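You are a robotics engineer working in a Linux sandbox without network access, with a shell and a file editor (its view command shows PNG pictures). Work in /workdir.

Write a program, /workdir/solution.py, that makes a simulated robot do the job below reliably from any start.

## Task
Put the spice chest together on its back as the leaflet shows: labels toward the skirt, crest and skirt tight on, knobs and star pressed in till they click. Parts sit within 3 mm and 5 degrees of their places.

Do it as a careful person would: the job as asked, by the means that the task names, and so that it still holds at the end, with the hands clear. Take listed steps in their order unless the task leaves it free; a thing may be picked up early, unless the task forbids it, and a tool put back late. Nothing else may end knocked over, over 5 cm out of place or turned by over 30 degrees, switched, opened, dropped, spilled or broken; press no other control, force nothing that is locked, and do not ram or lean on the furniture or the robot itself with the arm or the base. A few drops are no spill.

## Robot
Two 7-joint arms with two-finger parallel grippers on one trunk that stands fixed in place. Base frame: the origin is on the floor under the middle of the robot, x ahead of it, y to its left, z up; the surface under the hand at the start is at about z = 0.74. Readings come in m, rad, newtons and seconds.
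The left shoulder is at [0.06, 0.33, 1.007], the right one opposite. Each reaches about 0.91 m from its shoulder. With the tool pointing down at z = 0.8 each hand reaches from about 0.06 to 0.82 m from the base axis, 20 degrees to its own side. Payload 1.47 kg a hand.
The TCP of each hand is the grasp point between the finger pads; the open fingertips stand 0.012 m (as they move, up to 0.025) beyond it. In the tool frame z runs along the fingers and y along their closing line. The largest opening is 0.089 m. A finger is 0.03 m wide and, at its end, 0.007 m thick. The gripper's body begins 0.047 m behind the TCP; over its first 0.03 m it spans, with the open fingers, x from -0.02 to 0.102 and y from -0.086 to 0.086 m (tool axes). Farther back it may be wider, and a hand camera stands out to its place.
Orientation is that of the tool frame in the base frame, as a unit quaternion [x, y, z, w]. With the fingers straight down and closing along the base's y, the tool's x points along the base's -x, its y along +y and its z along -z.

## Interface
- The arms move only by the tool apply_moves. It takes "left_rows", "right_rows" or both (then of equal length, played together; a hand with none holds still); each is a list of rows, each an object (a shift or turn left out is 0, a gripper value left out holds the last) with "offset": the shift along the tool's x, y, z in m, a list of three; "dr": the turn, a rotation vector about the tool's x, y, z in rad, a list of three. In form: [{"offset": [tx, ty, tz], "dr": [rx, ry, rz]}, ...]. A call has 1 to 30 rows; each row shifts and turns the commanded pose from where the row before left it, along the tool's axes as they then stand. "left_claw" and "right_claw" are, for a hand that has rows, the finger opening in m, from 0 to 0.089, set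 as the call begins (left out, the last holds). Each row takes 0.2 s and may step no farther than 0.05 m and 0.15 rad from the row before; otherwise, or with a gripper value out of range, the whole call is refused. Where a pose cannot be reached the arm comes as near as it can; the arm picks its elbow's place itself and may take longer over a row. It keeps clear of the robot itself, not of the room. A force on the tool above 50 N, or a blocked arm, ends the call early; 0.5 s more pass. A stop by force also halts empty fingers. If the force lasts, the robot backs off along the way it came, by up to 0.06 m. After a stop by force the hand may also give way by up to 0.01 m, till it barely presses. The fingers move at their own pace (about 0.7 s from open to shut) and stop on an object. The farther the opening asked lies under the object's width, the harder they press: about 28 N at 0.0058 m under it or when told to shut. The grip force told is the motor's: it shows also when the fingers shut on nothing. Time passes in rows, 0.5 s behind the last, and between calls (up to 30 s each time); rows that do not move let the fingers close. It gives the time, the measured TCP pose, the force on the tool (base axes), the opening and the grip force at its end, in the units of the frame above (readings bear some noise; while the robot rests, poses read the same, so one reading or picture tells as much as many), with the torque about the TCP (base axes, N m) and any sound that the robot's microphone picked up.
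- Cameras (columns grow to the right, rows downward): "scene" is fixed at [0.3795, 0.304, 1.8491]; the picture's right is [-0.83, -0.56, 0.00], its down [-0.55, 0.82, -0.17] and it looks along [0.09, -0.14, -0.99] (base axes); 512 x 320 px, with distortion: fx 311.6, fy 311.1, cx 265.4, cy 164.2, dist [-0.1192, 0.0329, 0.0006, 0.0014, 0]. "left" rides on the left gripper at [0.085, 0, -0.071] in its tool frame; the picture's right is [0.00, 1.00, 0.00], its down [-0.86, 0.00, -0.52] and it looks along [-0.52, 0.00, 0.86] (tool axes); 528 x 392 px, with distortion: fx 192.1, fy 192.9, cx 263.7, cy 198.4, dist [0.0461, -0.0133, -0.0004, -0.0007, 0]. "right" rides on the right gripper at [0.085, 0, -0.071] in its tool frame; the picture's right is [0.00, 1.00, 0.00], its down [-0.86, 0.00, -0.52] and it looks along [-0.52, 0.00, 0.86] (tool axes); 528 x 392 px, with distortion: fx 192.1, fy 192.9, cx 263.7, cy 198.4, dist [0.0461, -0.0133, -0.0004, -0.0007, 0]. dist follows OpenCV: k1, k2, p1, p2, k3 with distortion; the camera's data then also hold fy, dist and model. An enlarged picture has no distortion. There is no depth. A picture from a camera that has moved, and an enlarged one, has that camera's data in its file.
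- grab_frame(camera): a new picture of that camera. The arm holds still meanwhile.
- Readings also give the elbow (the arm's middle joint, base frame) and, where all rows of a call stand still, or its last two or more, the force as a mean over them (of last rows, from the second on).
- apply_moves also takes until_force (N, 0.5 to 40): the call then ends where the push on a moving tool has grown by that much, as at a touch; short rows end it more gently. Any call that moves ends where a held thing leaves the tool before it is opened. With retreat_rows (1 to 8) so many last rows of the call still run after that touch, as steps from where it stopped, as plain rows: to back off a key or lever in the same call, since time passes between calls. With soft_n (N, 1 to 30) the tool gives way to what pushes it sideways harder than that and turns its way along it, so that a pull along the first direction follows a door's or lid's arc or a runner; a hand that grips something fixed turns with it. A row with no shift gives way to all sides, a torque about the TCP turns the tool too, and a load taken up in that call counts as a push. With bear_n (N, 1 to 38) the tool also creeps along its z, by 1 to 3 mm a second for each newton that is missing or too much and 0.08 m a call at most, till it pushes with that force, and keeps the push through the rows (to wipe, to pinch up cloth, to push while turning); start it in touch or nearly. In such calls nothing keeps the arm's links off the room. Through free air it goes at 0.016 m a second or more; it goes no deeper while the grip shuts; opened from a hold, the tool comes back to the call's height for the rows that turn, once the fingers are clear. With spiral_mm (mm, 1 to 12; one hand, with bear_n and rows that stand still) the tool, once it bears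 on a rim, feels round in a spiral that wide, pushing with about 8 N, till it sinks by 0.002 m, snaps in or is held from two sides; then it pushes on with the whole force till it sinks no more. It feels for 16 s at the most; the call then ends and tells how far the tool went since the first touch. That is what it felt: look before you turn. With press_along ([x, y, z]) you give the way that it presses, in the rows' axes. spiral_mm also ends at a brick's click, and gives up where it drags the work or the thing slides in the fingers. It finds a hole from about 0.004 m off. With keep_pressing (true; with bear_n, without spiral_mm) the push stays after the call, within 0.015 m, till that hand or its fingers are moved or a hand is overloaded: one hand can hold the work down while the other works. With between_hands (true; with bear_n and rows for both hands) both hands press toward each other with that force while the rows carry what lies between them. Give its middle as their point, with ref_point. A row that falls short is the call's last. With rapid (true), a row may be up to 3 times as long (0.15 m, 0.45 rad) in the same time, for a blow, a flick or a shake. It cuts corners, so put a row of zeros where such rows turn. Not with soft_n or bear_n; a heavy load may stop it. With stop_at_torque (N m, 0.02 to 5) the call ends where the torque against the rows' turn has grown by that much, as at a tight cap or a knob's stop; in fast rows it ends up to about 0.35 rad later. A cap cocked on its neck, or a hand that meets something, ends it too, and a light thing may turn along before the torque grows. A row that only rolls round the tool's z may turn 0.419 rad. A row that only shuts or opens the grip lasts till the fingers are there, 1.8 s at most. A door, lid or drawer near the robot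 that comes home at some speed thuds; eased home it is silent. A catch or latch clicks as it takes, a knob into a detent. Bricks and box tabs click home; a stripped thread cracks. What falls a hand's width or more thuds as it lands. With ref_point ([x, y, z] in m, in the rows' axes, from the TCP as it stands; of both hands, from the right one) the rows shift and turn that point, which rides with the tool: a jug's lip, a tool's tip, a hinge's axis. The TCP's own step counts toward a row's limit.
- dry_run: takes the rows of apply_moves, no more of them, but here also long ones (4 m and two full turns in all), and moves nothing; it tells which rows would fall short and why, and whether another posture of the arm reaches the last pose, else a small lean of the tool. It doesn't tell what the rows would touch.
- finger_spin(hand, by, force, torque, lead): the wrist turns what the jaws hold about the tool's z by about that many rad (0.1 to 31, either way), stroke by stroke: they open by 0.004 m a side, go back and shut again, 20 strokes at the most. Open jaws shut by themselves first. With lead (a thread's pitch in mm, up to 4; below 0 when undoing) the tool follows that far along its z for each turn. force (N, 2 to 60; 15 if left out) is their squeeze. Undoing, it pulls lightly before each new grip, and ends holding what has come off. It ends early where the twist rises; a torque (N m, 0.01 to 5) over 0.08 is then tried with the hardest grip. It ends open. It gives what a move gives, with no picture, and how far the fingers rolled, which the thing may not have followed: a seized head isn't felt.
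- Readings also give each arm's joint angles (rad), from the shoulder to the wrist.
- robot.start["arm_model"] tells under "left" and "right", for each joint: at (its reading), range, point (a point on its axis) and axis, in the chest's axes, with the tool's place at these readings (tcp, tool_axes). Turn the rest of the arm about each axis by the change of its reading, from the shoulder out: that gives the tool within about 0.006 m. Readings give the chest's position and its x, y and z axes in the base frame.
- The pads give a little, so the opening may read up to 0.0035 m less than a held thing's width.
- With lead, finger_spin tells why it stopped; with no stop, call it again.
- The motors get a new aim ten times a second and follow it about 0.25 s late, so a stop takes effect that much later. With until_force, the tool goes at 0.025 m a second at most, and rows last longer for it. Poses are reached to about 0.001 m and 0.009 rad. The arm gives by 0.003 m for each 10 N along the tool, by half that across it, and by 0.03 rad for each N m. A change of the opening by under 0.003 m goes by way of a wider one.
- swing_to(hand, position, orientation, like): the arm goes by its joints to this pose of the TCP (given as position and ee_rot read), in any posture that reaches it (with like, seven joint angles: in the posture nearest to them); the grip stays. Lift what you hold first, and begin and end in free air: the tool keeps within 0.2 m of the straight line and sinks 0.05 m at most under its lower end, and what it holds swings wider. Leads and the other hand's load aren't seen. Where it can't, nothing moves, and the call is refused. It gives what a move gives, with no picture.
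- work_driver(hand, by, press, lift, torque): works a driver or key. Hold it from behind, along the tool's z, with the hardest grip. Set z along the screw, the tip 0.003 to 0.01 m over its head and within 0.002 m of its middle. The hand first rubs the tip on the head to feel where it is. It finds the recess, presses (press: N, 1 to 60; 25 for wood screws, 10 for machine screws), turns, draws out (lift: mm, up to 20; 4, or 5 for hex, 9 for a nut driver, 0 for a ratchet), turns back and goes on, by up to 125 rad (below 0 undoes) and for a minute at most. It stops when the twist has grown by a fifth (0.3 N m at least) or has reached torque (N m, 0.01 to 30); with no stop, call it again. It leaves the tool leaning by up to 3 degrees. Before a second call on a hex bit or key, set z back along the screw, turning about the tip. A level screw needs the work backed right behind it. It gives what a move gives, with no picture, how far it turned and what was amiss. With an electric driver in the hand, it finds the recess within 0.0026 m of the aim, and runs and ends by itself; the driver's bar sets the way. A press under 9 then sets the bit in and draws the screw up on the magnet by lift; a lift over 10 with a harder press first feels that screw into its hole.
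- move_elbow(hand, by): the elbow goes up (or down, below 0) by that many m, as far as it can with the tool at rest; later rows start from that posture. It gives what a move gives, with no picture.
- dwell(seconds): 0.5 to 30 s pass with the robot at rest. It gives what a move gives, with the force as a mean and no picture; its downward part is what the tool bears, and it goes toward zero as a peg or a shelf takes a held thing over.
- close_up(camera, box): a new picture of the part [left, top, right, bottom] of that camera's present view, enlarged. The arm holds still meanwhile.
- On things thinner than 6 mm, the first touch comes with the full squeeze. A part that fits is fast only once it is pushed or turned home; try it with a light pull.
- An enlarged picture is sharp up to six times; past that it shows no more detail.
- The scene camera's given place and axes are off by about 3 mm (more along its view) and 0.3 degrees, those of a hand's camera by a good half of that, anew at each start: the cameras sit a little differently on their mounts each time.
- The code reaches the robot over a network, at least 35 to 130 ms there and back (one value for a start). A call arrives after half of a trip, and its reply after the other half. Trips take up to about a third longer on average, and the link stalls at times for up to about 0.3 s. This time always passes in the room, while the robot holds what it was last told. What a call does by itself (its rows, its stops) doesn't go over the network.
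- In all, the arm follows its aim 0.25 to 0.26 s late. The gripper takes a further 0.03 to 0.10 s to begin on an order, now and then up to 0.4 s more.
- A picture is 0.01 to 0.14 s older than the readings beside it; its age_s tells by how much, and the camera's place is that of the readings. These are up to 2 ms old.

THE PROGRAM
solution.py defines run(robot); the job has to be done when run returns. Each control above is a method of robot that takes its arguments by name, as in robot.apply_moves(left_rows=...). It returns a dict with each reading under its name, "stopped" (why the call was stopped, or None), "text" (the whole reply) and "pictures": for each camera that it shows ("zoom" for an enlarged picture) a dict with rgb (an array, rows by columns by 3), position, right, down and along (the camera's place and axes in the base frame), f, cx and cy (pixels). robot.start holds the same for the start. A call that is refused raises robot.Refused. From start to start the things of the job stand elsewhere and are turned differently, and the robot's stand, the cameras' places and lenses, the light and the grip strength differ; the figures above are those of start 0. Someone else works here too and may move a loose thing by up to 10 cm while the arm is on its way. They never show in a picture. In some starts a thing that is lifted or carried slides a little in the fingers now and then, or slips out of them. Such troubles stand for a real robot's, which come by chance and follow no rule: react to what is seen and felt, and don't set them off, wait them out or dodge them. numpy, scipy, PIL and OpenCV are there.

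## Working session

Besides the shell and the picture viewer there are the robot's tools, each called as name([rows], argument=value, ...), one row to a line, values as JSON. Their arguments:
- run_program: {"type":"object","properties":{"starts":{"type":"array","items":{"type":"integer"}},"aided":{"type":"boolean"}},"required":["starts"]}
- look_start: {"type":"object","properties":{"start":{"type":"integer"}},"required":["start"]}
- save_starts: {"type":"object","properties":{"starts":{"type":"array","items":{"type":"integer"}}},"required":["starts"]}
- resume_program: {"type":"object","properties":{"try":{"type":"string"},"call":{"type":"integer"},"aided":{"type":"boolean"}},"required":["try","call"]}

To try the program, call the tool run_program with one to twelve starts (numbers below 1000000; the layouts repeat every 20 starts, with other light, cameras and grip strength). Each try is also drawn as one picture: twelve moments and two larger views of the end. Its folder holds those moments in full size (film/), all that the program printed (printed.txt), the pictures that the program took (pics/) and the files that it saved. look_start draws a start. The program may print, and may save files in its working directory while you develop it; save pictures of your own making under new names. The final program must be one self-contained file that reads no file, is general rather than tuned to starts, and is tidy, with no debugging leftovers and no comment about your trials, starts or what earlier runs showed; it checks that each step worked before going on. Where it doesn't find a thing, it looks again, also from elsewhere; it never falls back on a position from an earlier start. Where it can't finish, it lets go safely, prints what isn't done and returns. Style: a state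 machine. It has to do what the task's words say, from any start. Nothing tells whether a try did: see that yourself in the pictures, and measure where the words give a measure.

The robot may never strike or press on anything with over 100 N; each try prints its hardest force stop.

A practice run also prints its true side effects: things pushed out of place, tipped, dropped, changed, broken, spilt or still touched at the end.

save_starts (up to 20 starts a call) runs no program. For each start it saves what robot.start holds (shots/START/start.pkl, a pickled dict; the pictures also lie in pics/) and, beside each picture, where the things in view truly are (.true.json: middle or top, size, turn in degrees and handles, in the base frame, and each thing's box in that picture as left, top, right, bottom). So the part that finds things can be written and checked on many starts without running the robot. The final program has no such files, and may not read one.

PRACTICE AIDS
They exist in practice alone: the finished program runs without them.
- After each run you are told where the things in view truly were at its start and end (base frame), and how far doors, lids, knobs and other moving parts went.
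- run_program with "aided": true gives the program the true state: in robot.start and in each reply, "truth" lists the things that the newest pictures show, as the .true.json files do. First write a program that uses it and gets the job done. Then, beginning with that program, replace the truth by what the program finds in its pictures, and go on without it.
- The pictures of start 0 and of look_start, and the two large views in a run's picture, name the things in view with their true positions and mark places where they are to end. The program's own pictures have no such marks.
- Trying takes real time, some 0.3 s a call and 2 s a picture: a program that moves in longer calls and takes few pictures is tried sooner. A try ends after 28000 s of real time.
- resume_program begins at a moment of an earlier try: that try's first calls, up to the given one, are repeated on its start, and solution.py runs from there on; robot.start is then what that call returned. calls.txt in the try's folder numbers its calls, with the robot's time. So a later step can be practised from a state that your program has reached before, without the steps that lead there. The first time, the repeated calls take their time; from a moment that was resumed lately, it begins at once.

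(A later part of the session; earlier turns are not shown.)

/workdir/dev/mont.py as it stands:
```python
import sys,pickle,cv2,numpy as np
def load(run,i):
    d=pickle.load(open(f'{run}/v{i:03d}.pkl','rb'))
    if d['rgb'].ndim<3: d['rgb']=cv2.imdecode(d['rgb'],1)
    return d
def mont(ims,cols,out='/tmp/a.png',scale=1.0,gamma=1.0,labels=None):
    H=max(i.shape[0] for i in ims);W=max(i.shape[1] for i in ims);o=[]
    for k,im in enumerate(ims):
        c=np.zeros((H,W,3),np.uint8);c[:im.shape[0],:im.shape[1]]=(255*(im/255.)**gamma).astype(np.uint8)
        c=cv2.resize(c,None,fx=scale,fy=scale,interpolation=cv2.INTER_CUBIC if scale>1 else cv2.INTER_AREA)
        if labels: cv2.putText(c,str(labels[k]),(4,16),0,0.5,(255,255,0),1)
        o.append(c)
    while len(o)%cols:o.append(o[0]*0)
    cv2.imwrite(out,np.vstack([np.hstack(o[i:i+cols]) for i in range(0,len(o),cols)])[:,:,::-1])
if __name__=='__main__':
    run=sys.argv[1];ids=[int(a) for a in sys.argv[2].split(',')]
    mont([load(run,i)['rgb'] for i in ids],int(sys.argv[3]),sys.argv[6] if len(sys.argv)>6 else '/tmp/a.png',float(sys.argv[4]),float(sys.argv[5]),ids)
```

run_program(starts=[1,2,3,4,5,6,7,8,9,10], aided=true)

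```text
start 1: the program ran to its end; ended at 34 s after 22 calls; force stops 0; side effects: none; picture: runs/014_start1/film.png
truly, at the start (base frame, m): black spice chest case middle [0.615, 0.235, 0.771], turned -90.0 degrees; long slotted divider middle [0.754, 0.535, 0.776], turned -90.0 degrees; short slotted divider middle [0.666, 0.535, 0.776], turned -90.0 degrees; short slotted divider middle [0.71, 0.535, 0.776], turned -90.0 degrees; red spice drawer middle [0.746, 0.2, 0.774], turned 133.0 degrees; yellow spice drawer middle [0.568, -0.144, 0.774], turned -63.0 degrees; green spice drawer middle [0.68, -0.01, 0.774], turned 93.0 degrees; blue spice drawer middle [0.474, 0.1, 0.774], turned 96.0 degrees; cream spice drawer middle [0.771, -0.039, 0.774], turned 85.0 degrees; brown spice drawer middle [0.592, -0.016, 0.774], turned -144.0 degrees; arched crest board middle [0.552, 0.502, 0.748], turned 97.0 degrees; scalloped skirt board middle [0.448, 0.511, 0.748], turned 83.0 degrees; wooden drawer knob middle [0.745, -0.106, 0.754], turned -44.0 degrees; wooden drawer knob middle [0.474, 0.209, 0.754], turned 155.0 degrees; wooden drawer knob middle [0.799, 0.094, 0.754], turned 77.0 degrees; wooden drawer knob middle [0.753, -0.157, 0.754], turned -69.0 degrees
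truly, at the end (base frame, m): black spice chest case middle [0.615, 0.235, 0.771], turned -90.0 degrees; long slotted divider middle [0.754, 0.535, 0.776], turned -90.0 degrees; short slotted divider middle [0.666, 0.535, 0.776], turned -90.0 degrees; short slotted divider middle [0.71, 0.535, 0.776], turned -90.0 degrees; red spice drawer middle [0.746, 0.2, 0.774], turned 133.0 degrees; yellow spice drawer middle [0.568, -0.144, 0.774], turned -63.0 degrees; green spice drawer middle [0.68, -0.01, 0.774], turned 93.0 degrees; blue spice drawer middle [0.474, 0.1, 0.774], turned 96.0 degrees; cream spice drawer middle [0.771, -0.039, 0.774], turned 85.0 degrees; brown spice drawer middle [0.592, -0.016, 0.774], turned -144.0 degrees; arched crest board middle [0.552, 0.502, 0.748], turned 97.0 degrees; scalloped skirt board middle [0.448, 0.511, 0.748], turned 83.0 degrees; wooden drawer knob middle [0.745, -0.106, 0.754], turned -44.0 degrees; wooden drawer knob middle [0.474, 0.209, 0.754], turned 155.0 degrees; wooden drawer knob middle [0.799, 0.094, 0.754], turned 77.0 degrees; wooden drawer knob middle [0.753, -0.157, 0.754], turned -69.0 degrees

start 2: the program ran to its end; ended at 34 s after 22 calls; force stops 0; side effects: none; picture: runs/014_start2/film.png
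truly, at the start (base frame, m): black spice chest case middle [0.497, 0.199, 0.771], turned 170.0 degrees; long slotted divider middle [0.704, 0.485, 0.776], turned -90.0 degrees; short slotted divider middle [0.616, 0.485, 0.776], turned -90.0 degrees; short slotted divider middle [0.66, 0.485, 0.776], turned -90.0 degrees; red spice drawer middle [0.681, 0.084, 0.774], turned 77.0 degrees; yellow spice drawer middle [0.578, -0.256, 0.774], turned 91.0 degrees; green spice drawer middle [0.699, 0.201, 0.774], turned 84.0 degrees; blue spice drawer middle [0.508, 0.059, 0.774], turned 63.0 degrees; cream spice drawer middle [0.846, -0.16, 0.774], turned -180.0 degrees; brown spice drawer middle [0.583, -0.03, 0.774], turned 91.0 degrees; arched crest board middle [0.519, 0.486, 0.748], turned -96.0 degrees; scalloped skirt board middle [0.418, 0.502, 0.748], turned -97.0 degrees; wooden drawer knob middle [0.69, -0.189, 0.754], turned 18.0 degrees; wooden drawer knob middle [0.367, -0.092, 0.754], turned -92.0 degrees; wooden drawer knob middle [0.547, -0.089, 0.754], turned -74.0 degrees; wooden drawer knob middle [0.393, 0.079, 0.748], turned -150.0 degrees
truly, at the end (base frame, m): black spice chest case middle [0.497, 0.199, 0.771], turned 170.0 degrees; long slotted divider middle [0.704, 0.485, 0.776], turned -90.0 degrees; short slotted divider middle [0.616, 0.485, 0.776], turned -90.0 degrees; short slotted divider middle [0.66, 0.485, 0.776], turned -90.0 degrees; red spice drawer middle [0.681, 0.084, 0.774], turned 77.0 degrees; yellow spice drawer middle [0.578, -0.256, 0.774], turned 91.0 degrees; green spice drawer middle [0.699, 0.201, 0.774], turned 84.0 degrees; blue spice drawer middle [0.508, 0.059, 0.774], turned 63.0 degrees; cream spice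 drawer middle [0.846, -0.16, 0.774], turned -180.0 degrees; brown spice drawer middle [0.583, -0.03, 0.774], turned 91.0 degrees; arched crest board middle [0.519, 0.486, 0.748], turned -96.0 degrees; scalloped skirt board middle [0.418, 0.502, 0.748], turned -97.0 degrees; wooden drawer knob middle [0.69, -0.189, 0.754], turned 18.0 degrees; wooden drawer knob middle [0.367, -0.092, 0.754], turned -92.0 degrees; wooden drawer knob middle [0.547, -0.089, 0.754], turned -74.0 degrees; wooden drawer knob middle [0.393, 0.079, 0.748], turned -150.0 degrees

start 3: the program ran to its end; ended at 33 s after 22 calls; force stops 0; side effects: none; picture: runs/014_start3/film.png
truly, at the start (base frame, m): black spice chest case middle [0.607, 0.179, 0.771], turned 41.0 degrees; long slotted divider middle [0.704, 0.435, 0.776], turned -90.0 degrees; short slotted divider middle [0.616, 0.435, 0.776], turned -90.0 degrees; short slotted divider middle [0.66, 0.435, 0.776], turned -90.0 degrees; red spice drawer middle [0.723, -0.139, 0.774], turned -148.0 degrees; yellow spice drawer middle [0.82, -0.151, 0.774], turned -147.0 degrees; green spice drawer middle [0.6, -0.01, 0.774], turned 15.0 degrees; blue spice drawer middle [0.507, -0.095, 0.774], turned -90.0 degrees; cream spice drawer middle [0.621, -0.235, 0.774], turned 144.0 degrees; brown spice drawer middle [0.501, -0.307, 0.774], turned 177.0 degrees; arched crest board middle [0.47, 0.455, 0.748], turned -108.0 degrees; scalloped skirt board middle [0.37, 0.147, 0.748], turned -108.0 degrees; wooden drawer knob middle [0.699, -0.064, 0.754], turned 77.0 degrees; wooden drawer knob middle [0.404, -0.283, 0.754], turned -28.0 degrees; wooden drawer knob middle [0.388, -0.204, 0.754], turned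 75.0 degrees; wooden drawer knob middle [0.515, 0.018, 0.754], turned -37.0 degrees
truly, at the end (base frame, m): black spice chest case middle [0.607, 0.179, 0.771], turned 41.0 degrees; long slotted divider middle [0.704, 0.435, 0.776], turned -90.0 degrees; short slotted divider middle [0.616, 0.435, 0.776], turned -90.0 degrees; short slotted divider middle [0.66, 0.435, 0.776], turned -90.0 degrees; red spice drawer middle [0.723, -0.139, 0.774], turned -148.0 degrees; yellow spice drawer middle [0.82, -0.151, 0.774], turned -147.0 degrees; green spice drawer middle [0.6, -0.01, 0.774], turned 15.0 degrees; blue spice drawer middle [0.507, -0.095, 0.774], turned -90.0 degrees; cream spice drawer middle [0.621, -0.235, 0.774], turned 144.0 degrees; brown spice drawer middle [0.501, -0.307, 0.774], turned 177.0 degrees; arched crest board middle [0.47, 0.455, 0.748], turned -108.0 degrees; scalloped skirt board middle [0.37, 0.147, 0.748], turned -108.0 degrees; wooden drawer knob middle [0.699, -0.064, 0.754], turned 77.0 degrees; wooden drawer knob middle [0.404, -0.283, 0.754], turned -28.0 degrees; wooden drawer knob middle [0.388, -0.204, 0.754], turned 75.0 degrees; wooden drawer knob middle [0.515, 0.018, 0.754], turned -37.0 degrees

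start 4: the program ran to its end; ended at 33 s after 22 calls; force stops 0; side effects: none; picture: runs/014_start4/film.png
truly, at the start (base frame, m): black spice chest case middle [0.606, 0.148, 0.771], turned -88.0 degrees; long slotted divider middle [0.754, 0.385, 0.776], turned -90.0 degrees; short slotted divider middle [0.666, 0.385, 0.776], turned -90.0 degrees; short slotted divider middle [0.71, 0.385, 0.776], turned -90.0 degrees; red spice drawer middle [0.691, -0.227, 0.774], turned 12.0 degrees; yellow spice drawer middle [0.593, -0.303, 0.774], turned 127.0 degrees; green spice drawer middle [0.462, 0.15, 0.774], turned -165.0 degrees; blue spice drawer middle [0.753, 0.036, 0.774], turned -99.0 degrees; cream spice drawer middle [0.807, -0.202, 0.774], turned -107.0 degrees; brown spice drawer middle [0.752, -0.101, 0.774], turned -14.0 degrees; arched crest board middle [0.577, 0.394, 0.748], turned -96.0 degrees; scalloped skirt board middle [0.485, 0.376, 0.748], turned -85.0 degrees; wooden drawer knob middle [0.574, -0.098, 0.754], turned -158.0 degrees; wooden drawer knob middle [0.428, -0.298, 0.754], turned -98.0 degrees; wooden drawer knob middle [0.502, -0.043, 0.754], turned 159.0 degrees; wooden drawer knob middle [0.592, -0.018, 0.754], turned 35.0 degrees
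truly, at the end (base frame, m): black spice chest case middle [0.606, 0.148, 0.771], turned -88.0 degrees; long slotted divider middle [0.754, 0.385, 0.776], turned -90.0 degrees; short slotted divider middle [0.666, 0.385, 0.776], turned -90.0 degrees; short slotted divider middle [0.71, 0.385, 0.776], turned -90.0 degrees; red spice drawer middle [0.691, -0.227, 0.774], turned 12.0 degrees; yellow spice drawer middle [0.593, -0.303, 0.774], turned 127.0 degrees; green spice drawer middle [0.462, 0.15, 0.774], turned -165.0 degrees; blue spice drawer middle [0.753, 0.036, 0.774], turned -99.0 degrees; cream spice drawer middle [0.807, -0.202, 0.774], turned -107.0 degrees; brown spice drawer middle [0.752, -0.101, 0.774], turned -14.0 degrees; arched crest board middle [0.577, 0.394, 0.748], turned -96.0 degrees; scalloped skirt board middle [0.485, 0.376, 0.748], turned -85.0 degrees; wooden drawer knob middle [0.574, -0.098, 0.754], turned -158.0 degrees; wooden drawer knob middle [0.428, -0.298, 0.754], turned -98.0 degrees; wooden drawer knob middle [0.502, -0.043, 0.754], turned 159.0 degrees; wooden drawer knob middle [0.592, -0.018, 0.754], turned 35.0 degrees

start 5: the program ran to its end; ended at 33 s after 22 calls; force stops 0; side effects: none; picture: runs/014_start5/film.png
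truly, at the start (base frame, m): black spice chest case middle [0.634, 0.19, 0.771], turned -91.0 degrees; long slotted divider middle [0.754, 0.485, 0.776], turned -90.0 degrees; short slotted divider middle [0.666, 0.485, 0.776], turned -90.0 degrees; short slotted divider middle [0.71, 0.485, 0.776], turned -90.0 degrees; red spice drawer middle [0.881, -0.086, 0.774], turned -41.0 degrees; yellow spice drawer middle [0.557, -0.225, 0.774], turned 88.0 degrees; green spice drawer middle [0.688, 0.013, 0.774], turned 102.0 degrees; blue spice drawer middle [0.608, -0.013, 0.774], turned -91.0 degrees; cream spice drawer middle [0.885, -0.181, 0.774], turned -121.0 degrees; brown spice drawer middle [0.577, -0.11, 0.774], turned -4.0 degrees; arched crest board middle [0.566, 0.469, 0.748], turned -85.0 degrees; scalloped skirt board middle [0.465, 0.537, 0.748], turned -101.0 degrees; wooden drawer knob middle [0.445, 0.156, 0.754], turned 31.0 degrees; wooden drawer knob middle [0.735, 0.143, 0.754], turned 35.0 degrees; wooden drawer knob middle [0.747, -0.042, 0.754], turned 176.0 degrees; wooden drawer knob middle [0.526, 0.048, 0.754], turned -79.0 degrees
truly, at the end (base frame, m): black spice chest case middle [0.634, 0.19, 0.771], turned -91.0 degrees; long slotted divider middle [0.754, 0.485, 0.776], turned -90.0 degrees; short slotted divider middle [0.666, 0.485, 0.776], turned -90.0 degrees; short slotted divider middle [0.71, 0.485, 0.776], turned -90.0 degrees; red spice drawer middle [0.881, -0.086, 0.774], turned -41.0 degrees; yellow spice drawer middle [0.557, -0.225, 0.774], turned 88.0 degrees; green spice drawer middle [0.688, 0.013, 0.774], turned 102.0 degrees; blue spice drawer middle [0.608, -0.013, 0.774], turned -91.0 degrees; cream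 spice drawer middle [0.885, -0.181, 0.774], turned -121.0 degrees; brown spice drawer middle [0.577, -0.11, 0.774], turned -4.0 degrees; arched crest board middle [0.566, 0.469, 0.748], turned -85.0 degrees; scalloped skirt board middle [0.465, 0.537, 0.748], turned -101.0 degrees; wooden drawer knob middle [0.445, 0.156, 0.754], turned 31.0 degrees; wooden drawer knob middle [0.735, 0.143, 0.754], turned 35.0 degrees; wooden drawer knob middle [0.526, 0.048, 0.754], turned -79.0 degrees; wooden drawer knob middle [0.668, -0.084, 0.754], turned 49.0 degrees

start 6: the program ran to its end; ended at 35 s after 22 calls; force stops 0; side effects: none; picture: runs/014_start6/film.png
truly, at the start (base frame, m): black spice chest case middle [0.598, 0.279, 0.771], turned -175.0 degrees; long slotted divider middle [0.704, 0.535, 0.776], turned -90.0 degrees; short slotted divider middle [0.616, 0.535, 0.776], turned -90.0 degrees; short slotted divider middle [0.66, 0.535, 0.776], turned -90.0 degrees; red spice drawer middle [0.622, 0.125, 0.774], turned -125.0 degrees; yellow spice drawer middle [0.774, -0.116, 0.774], turned 14.0 degrees; green spice drawer middle [0.406, 0.229, 0.774], turned 84.0 degrees; blue spice drawer middle [0.634, 0.038, 0.774], turned 14.0 degrees; cream spice drawer middle [0.495, -0.205, 0.774], turned -84.0 degrees; brown spice drawer middle [0.654, -0.131, 0.774], turned -63.0 degrees; arched crest board middle [0.496, 0.511, 0.748], turned -89.0 degrees; scalloped skirt board middle [0.406, 0.603, 0.748], turned -86.0 degrees; wooden drawer knob middle [0.742, 0.193, 0.754], turned -128.0 degrees; wooden drawer knob middle [0.798, 0.049, 0.754], turned -20.0 degrees; wooden drawer knob middle [0.552, -0.121, 0.75], turned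 120.0 degrees; wooden drawer knob middle [0.367, -0.071, 0.754], turned 114.0 degrees
truly, at the end (base frame, m): black spice chest case middle [0.598, 0.279, 0.771], turned -175.0 degrees; long slotted divider middle [0.704, 0.535, 0.776], turned -90.0 degrees; short slotted divider middle [0.616, 0.535, 0.776], turned -90.0 degrees; short slotted divider middle [0.66, 0.535, 0.776], turned -90.0 degrees; red spice drawer middle [0.622, 0.125, 0.774], turned -125.0 degrees; yellow spice drawer middle [0.774, -0.116, 0.774], turned 14.0 degrees; green spice drawer middle [0.406, 0.229, 0.774], turned 84.0 degrees; blue spice drawer middle [0.634, 0.038, 0.774], turned 14.0 degrees; cream spice drawer middle [0.495, -0.205, 0.774], turned -84.0 degrees; brown spice drawer middle [0.654, -0.131, 0.774], turned -63.0 degrees; arched crest board middle [0.496, 0.511, 0.748], turned -89.0 degrees; scalloped skirt board middle [0.406, 0.603, 0.748], turned -86.0 degrees; wooden drawer knob middle [0.742, 0.193, 0.754], turned -128.0 degrees; wooden drawer knob middle [0.552, -0.121, 0.75], turned 120.0 degrees; wooden drawer knob middle [0.367, -0.071, 0.754], turned 114.0 degrees; wooden drawer knob middle [0.428, 0.115, 0.754], turned -133.0 degrees

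start 7: the program ran to its end; ended at 34 s after 22 calls; force stops 0; side effects: none; picture: runs/014_start7/film.png
truly, at the start (base frame, m): black spice chest case middle [0.687, 0.173, 0.771], turned -174.0 degrees; long slotted divider middle [0.754, 0.385, 0.776], turned -90.0 degrees; short slotted divider middle [0.666, 0.385, 0.776], turned -90.0 degrees; short slotted divider middle [0.71, 0.385, 0.776], turned -90.0 degrees; red spice drawer middle [0.568, 0.04, 0.774], turned 15.0 degrees; yellow spice drawer middle [0.505, -0.36, 0.774], turned 81.0 degrees; green spice drawer middle [0.751, -0.039, 0.774], turned 10.0 degrees; blue spice drawer middle [0.661, -0.057, 0.774], turned -5.0 degrees; cream spice drawer middle [0.765, -0.127, 0.774], turned 124.0 degrees; brown spice drawer middle [0.672, -0.249, 0.774], turned 55.0 degrees; arched crest board middle [0.589, 0.384, 0.748], turned -94.0 degrees; scalloped skirt board middle [0.465, 0.378, 0.748], turned -77.0 degrees; wooden drawer knob middle [0.665, -0.332, 0.754], turned 14.0 degrees; wooden drawer knob middle [0.544, -0.149, 0.754], turned -64.0 degrees; wooden drawer knob middle [0.427, -0.335, 0.754], turned -153.0 degrees; wooden drawer knob middle [0.803, -0.302, 0.754], turned -64.0 degrees
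truly, at the end (base frame, m): black spice chest case middle [0.687, 0.173, 0.771], turned -174.0 degrees; long slotted divider middle [0.754, 0.385, 0.776], turned -90.0 degrees; short slotted divider middle [0.666, 0.385, 0.776], turned -90.0 degrees; short slotted divider middle [0.71, 0.385, 0.776], turned -90.0 degrees; red spice drawer middle [0.568, 0.04, 0.774], turned 15.0 degrees; yellow spice drawer middle [0.505, -0.36, 0.774], turned 81.0 degrees; green spice drawer middle [0.751, -0.039, 0.774], turned 10.0 degrees; blue spice drawer middle [0.661, -0.057, 0.774], turned -5.0 degrees; cream spice drawer middle [0.765, -0.127, 0.774], turned 124.0 degrees; brown spice drawer middle [0.672, -0.249, 0.774], turned 55.0 degrees; arched crest board middle [0.589, 0.384, 0.748], turned -94.0 degrees; scalloped skirt board middle [0.465, 0.378, 0.748], turned -77.0 degrees; wooden drawer knob middle [0.665, -0.332, 0.754], turned 14.0 degrees; wooden drawer knob middle [0.544, -0.149, 0.754], turned -64.0 degrees; wooden drawer knob middle [0.427, -0.335, 0.754], turned -153.0 degrees; wooden drawer knob middle [0.803, -0.302, 0.754], turned -64.0 degrees

start 8: the program ran to its end; ended at 34 s after 22 calls; force stops 0; side effects: none; picture: runs/014_start8/film.png
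truly, at the start (base frame, m): black spice chest case middle [0.684, 0.152, 0.771], turned -89.0 degrees; long slotted divider middle [0.804, 0.385, 0.776], turned -90.0 degrees; short slotted divider middle [0.716, 0.385, 0.776], turned -90.0 degrees; short slotted divider middle [0.76, 0.385, 0.776], turned -90.0 degrees; red spice drawer middle [0.694, -0.205, 0.774], turned -100.0 degrees; yellow spice drawer middle [0.695, -0.29, 0.774], turned 15.0 degrees; green spice drawer middle [0.509, -0.05, 0.774], turned -135.0 degrees; blue spice drawer middle [0.758, -0.022, 0.774], turned 14.0 degrees; cream spice drawer middle [0.784, -0.218, 0.774], turned 169.0 degrees; brown spice drawer middle [0.655, -0.07, 0.774], turned -14.0 degrees; arched crest board middle [0.637, 0.381, 0.748], turned -88.0 degrees; scalloped skirt board middle [0.538, 0.432, 0.748], turned -85.0 degrees; wooden drawer knob middle [0.574, 0.216, 0.754], turned -148.0 degrees; wooden drawer knob middle [0.545, 0.15, 0.754], turned 110.0 degrees; wooden drawer knob middle [0.636, -0.135, 0.754], turned -98.0 degrees; wooden drawer knob middle [0.53, 0.095, 0.754], turned 113.0 degrees
truly, at the end (base frame, m): black spice chest case middle [0.684, 0.152, 0.771], turned -89.0 degrees; long slotted divider middle [0.804, 0.385, 0.776], turned -90.0 degrees; short slotted divider middle [0.716, 0.385, 0.776], turned -90.0 degrees; short slotted divider middle [0.76, 0.385, 0.776], turned -90.0 degrees; red spice drawer middle [0.694, -0.205, 0.774], turned -100.0 degrees; yellow spice drawer middle [0.695, -0.29, 0.774], turned 15.0 degrees; green spice drawer middle [0.509, -0.05, 0.774], turned -135.0 degrees; blue spice drawer middle [0.758, -0.022, 0.774], turned 14.0 degrees;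 cream spice drawer middle [0.784, -0.218, 0.774], turned 169.0 degrees; brown spice drawer middle [0.655, -0.07, 0.774], turned -14.0 degrees; arched crest board middle [0.637, 0.381, 0.748], turned -88.0 degrees; scalloped skirt board middle [0.538, 0.432, 0.748], turned -85.0 degrees; wooden drawer knob middle [0.574, 0.216, 0.754], turned -148.0 degrees; wooden drawer knob middle [0.545, 0.15, 0.754], turned 110.0 degrees; wooden drawer knob middle [0.636, -0.135, 0.754], turned -98.0 degrees; wooden drawer knob middle [0.53, 0.095, 0.754], turned 113.0 degrees

start 9: the program ran to its end; ended at 35 s after 22 calls; force stops 0; side effects: none; picture: runs/014_start9/film.png
truly, at the start (base frame, m): black spice chest case middle [0.617, 0.203, 0.771], turned -110.0 degrees; long slotted divider middle [0.754, 0.485, 0.776], turned -90.0 degrees; short slotted divider middle [0.666, 0.485, 0.776], turned -90.0 degrees; short slotted divider middle [0.71, 0.485, 0.776], turned -90.0 degrees; red spice drawer middle [0.678, -0.039, 0.774], turned -101.0 degrees; yellow spice drawer middle [0.575, -0.117, 0.774], turned -140.0 degrees; green spice drawer middle [0.819, -0.159, 0.774], turned -171.0 degrees; blue spice drawer middle [0.594, 0.011, 0.774], turned -93.0 degrees; cream spice drawer middle [0.677, -0.141, 0.774], turned -51.0 degrees; brown spice drawer middle [0.785, 0.057, 0.774], turned 84.0 degrees; arched crest board middle [0.551, 0.464, 0.748], turned -67.0 degrees; scalloped skirt board middle [0.426, 0.491, 0.748], turned -86.0 degrees; wooden drawer knob middle [0.509, 0.029, 0.754], turned 131.0 degrees; wooden drawer knob middle [0.825, -0.019, 0.754], turned -148.0 degrees; wooden drawer knob middle [0.478, 0.125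, 0.754], turned 81.0 degrees; wooden drawer knob middle [0.737, -0.012, 0.754], turned -101.0 degrees
truly, at the end (base frame, m): black spice chest case middle [0.617, 0.203, 0.771], turned -110.0 degrees; long slotted divider middle [0.754, 0.485, 0.776], turned -90.0 degrees; short slotted divider middle [0.666, 0.485, 0.776], turned -90.0 degrees; short slotted divider middle [0.71, 0.485, 0.776], turned -90.0 degrees; red spice drawer middle [0.678, -0.039, 0.774], turned -101.0 degrees; yellow spice drawer middle [0.575, -0.117, 0.774], turned -140.0 degrees; green spice drawer middle [0.819, -0.159, 0.774], turned -171.0 degrees; blue spice drawer middle [0.594, 0.011, 0.774], turned -93.0 degrees; cream spice drawer middle [0.677, -0.141, 0.774], turned -51.0 degrees; brown spice drawer middle [0.785, 0.057, 0.774], turned 84.0 degrees; arched crest board middle [0.551, 0.464, 0.748], turned -67.0 degrees; scalloped skirt board middle [0.426, 0.491, 0.748], turned -86.0 degrees; wooden drawer knob middle [0.509, 0.029, 0.754], turned 131.0 degrees; wooden drawer knob middle [0.825, -0.019, 0.754], turned -148.0 degrees; wooden drawer knob middle [0.478, 0.125, 0.754], turned 81.0 degrees; wooden drawer knob middle [0.737, -0.012, 0.754], turned -101.0 degrees

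start 10: the program ran to its end; ended at 35 s after 22 calls; force stops 0; side effects: none; picture: runs/014_start10/film.png
truly, at the start (base frame, m): black spice chest case middle [0.559, 0.187, 0.771], turned -16.0 degrees; long slotted divider middle [0.654, 0.535, 0.776], turned -90.0 degrees; short slotted divider middle [0.566, 0.535, 0.776], turned -90.0 degrees; short slotted divider middle [0.61, 0.535, 0.776], turned -90.0 degrees; red spice drawer middle [0.662, -0.145, 0.774], turned -129.0 degrees; yellow spice drawer middle [0.605, -0.034, 0.774], turned 162.0 degrees; green spice drawer middle [0.589, 0.38, 0.774], turned 81.0 degrees; blue spice drawer middle [0.471, 0.041, 0.774], turned -26.0 degrees; cream spice drawer middle [0.735, -0.055, 0.774], turned -88.0 degrees; brown spice drawer middle [0.373, -0.214, 0.774], turned -143.0 degrees; arched crest board middle [0.468, 0.478, 0.748], turned 82.0 degrees; scalloped skirt board middle [0.353, 0.486, 0.748], turned 87.0 degrees; wooden drawer knob middle [0.406, 0.183, 0.754], turned -11.0 degrees; wooden drawer knob middle [0.463, -0.051, 0.754], turned 102.0 degrees; wooden drawer knob middle [0.376, 0.101, 0.754], turned -174.0 degrees; wooden drawer knob middle [0.317, -0.151, 0.754], turned 94.0 degrees
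truly, at the end (base frame, m): black spice chest case middle [0.559, 0.187, 0.771], turned -16.0 degrees; long slotted divider middle [0.654, 0.535, 0.776], turned -90.0 degrees; short slotted divider middle [0.566, 0.535, 0.776], turned -90.0 degrees; short slotted divider middle [0.61, 0.535, 0.776], turned -90.0 degrees; red spice drawer middle [0.662, -0.145, 0.774], turned -129.0 degrees; yellow spice drawer middle [0.605, -0.034, 0.774], turned 162.0 degrees; green spice drawer middle [0.589, 0.38, 0.774], turned 81.0 degrees; blue spice drawer middle [0.471, 0.041, 0.774], turned -26.0 degrees; cream spice drawer middle [0.735, -0.055, 0.774], turned -88.0 degrees; brown spice drawer middle [0.373, -0.214, 0.774], turned -143.0 degrees; arched crest board middle [0.468, 0.478, 0.748], turned 82.0 degrees; scalloped skirt board middle [0.353, 0.486, 0.748], turned 87.0 degrees; wooden drawer knob middle [0.406, 0.183, 0.754], turned -11.0 degrees; wooden drawer knob middle [0.463, -0.051, 0.754], turned 102.0 degrees; wooden drawer knob middle [0.376, 0.101, 0.754], turned -174.0 degrees; wooden drawer knob middle [0.317, -0.151, 0.754], turned 94.0 degrees
```

```bash
cd /workdir && python dev/mont.py runs/014_start2 1,2,3,4,5,6,7,8,9,10 4 0.95 0.8; cat runs/014_start2/log.txt | cut -c1-200 | grep -v "^.*\(left\|right\) \[1" ; python - <<'E'
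import pickle
d=pickle.load(open('/workdir/runs/014_start2/v007.pkl','rb'))
print([ (t['name'],t['centre']) for t in d['truth']]); print(d['truth'][-1])
E
```

```text
[  12.9 c10] True [-0.49, 0.6, 2.18, -0.03, 0.48, -0.79] [4.670000076293945, -0.17000000178813934, 0.15000000596046448] 1.55
[  29.0 c21] True [0.84, 0.14, 5.09, 1.77, -1.86, 3.23] [4.5, -0.18000000715255737, 0.07000000029802322] 2.34
[  34.2 c22] cpu 3.46 wall 47.93
[('black spice chest case', [0.497, 0.199, 0.771]), ('long slotted divider', [0.704, 0.485, 0.776]), ('short slotted divider', [0.616, 0.485, 0.776]), ('short slotted divider', [0.66, 0.485, 0.776]), ('red spice drawer', [0.681, 0.084, 0.774]), ('yellow spice drawer', [0.578, -0.256, 0.774]), ('green spice drawer', [0.699, 0.201, 0.774]), ('blue spice drawer', [0.508, 0.059, 0.774]), ('cream spice drawer', [0.846, -0.16, 0.774]), ('brown spice drawer', [0.583, -0.03, 0.774]), ('scalloped skirt board', [0.418, 0.502, 0.748]), ('wooden drawer knob', [0.69, -0.189, 0.754]), ('wooden drawer knob', [0.367, -0.092, 0.754]), ('wooden drawer knob', [0.547, -0.089, 0.754]), ('wooden drawer knob', [0.393, 0.079, 0.748]), ('wooden drawer knob', [0.598, 0.081, 0.754])]
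{'name': 'wooden drawer knob', 'centre': [0.598, 0.081, 0.754], 'size': [0.02, 0.02, 0.028], 'yaw': 146.0, 'tilt': 0, 'foot_top_z': [0.74, 0.769]}
```

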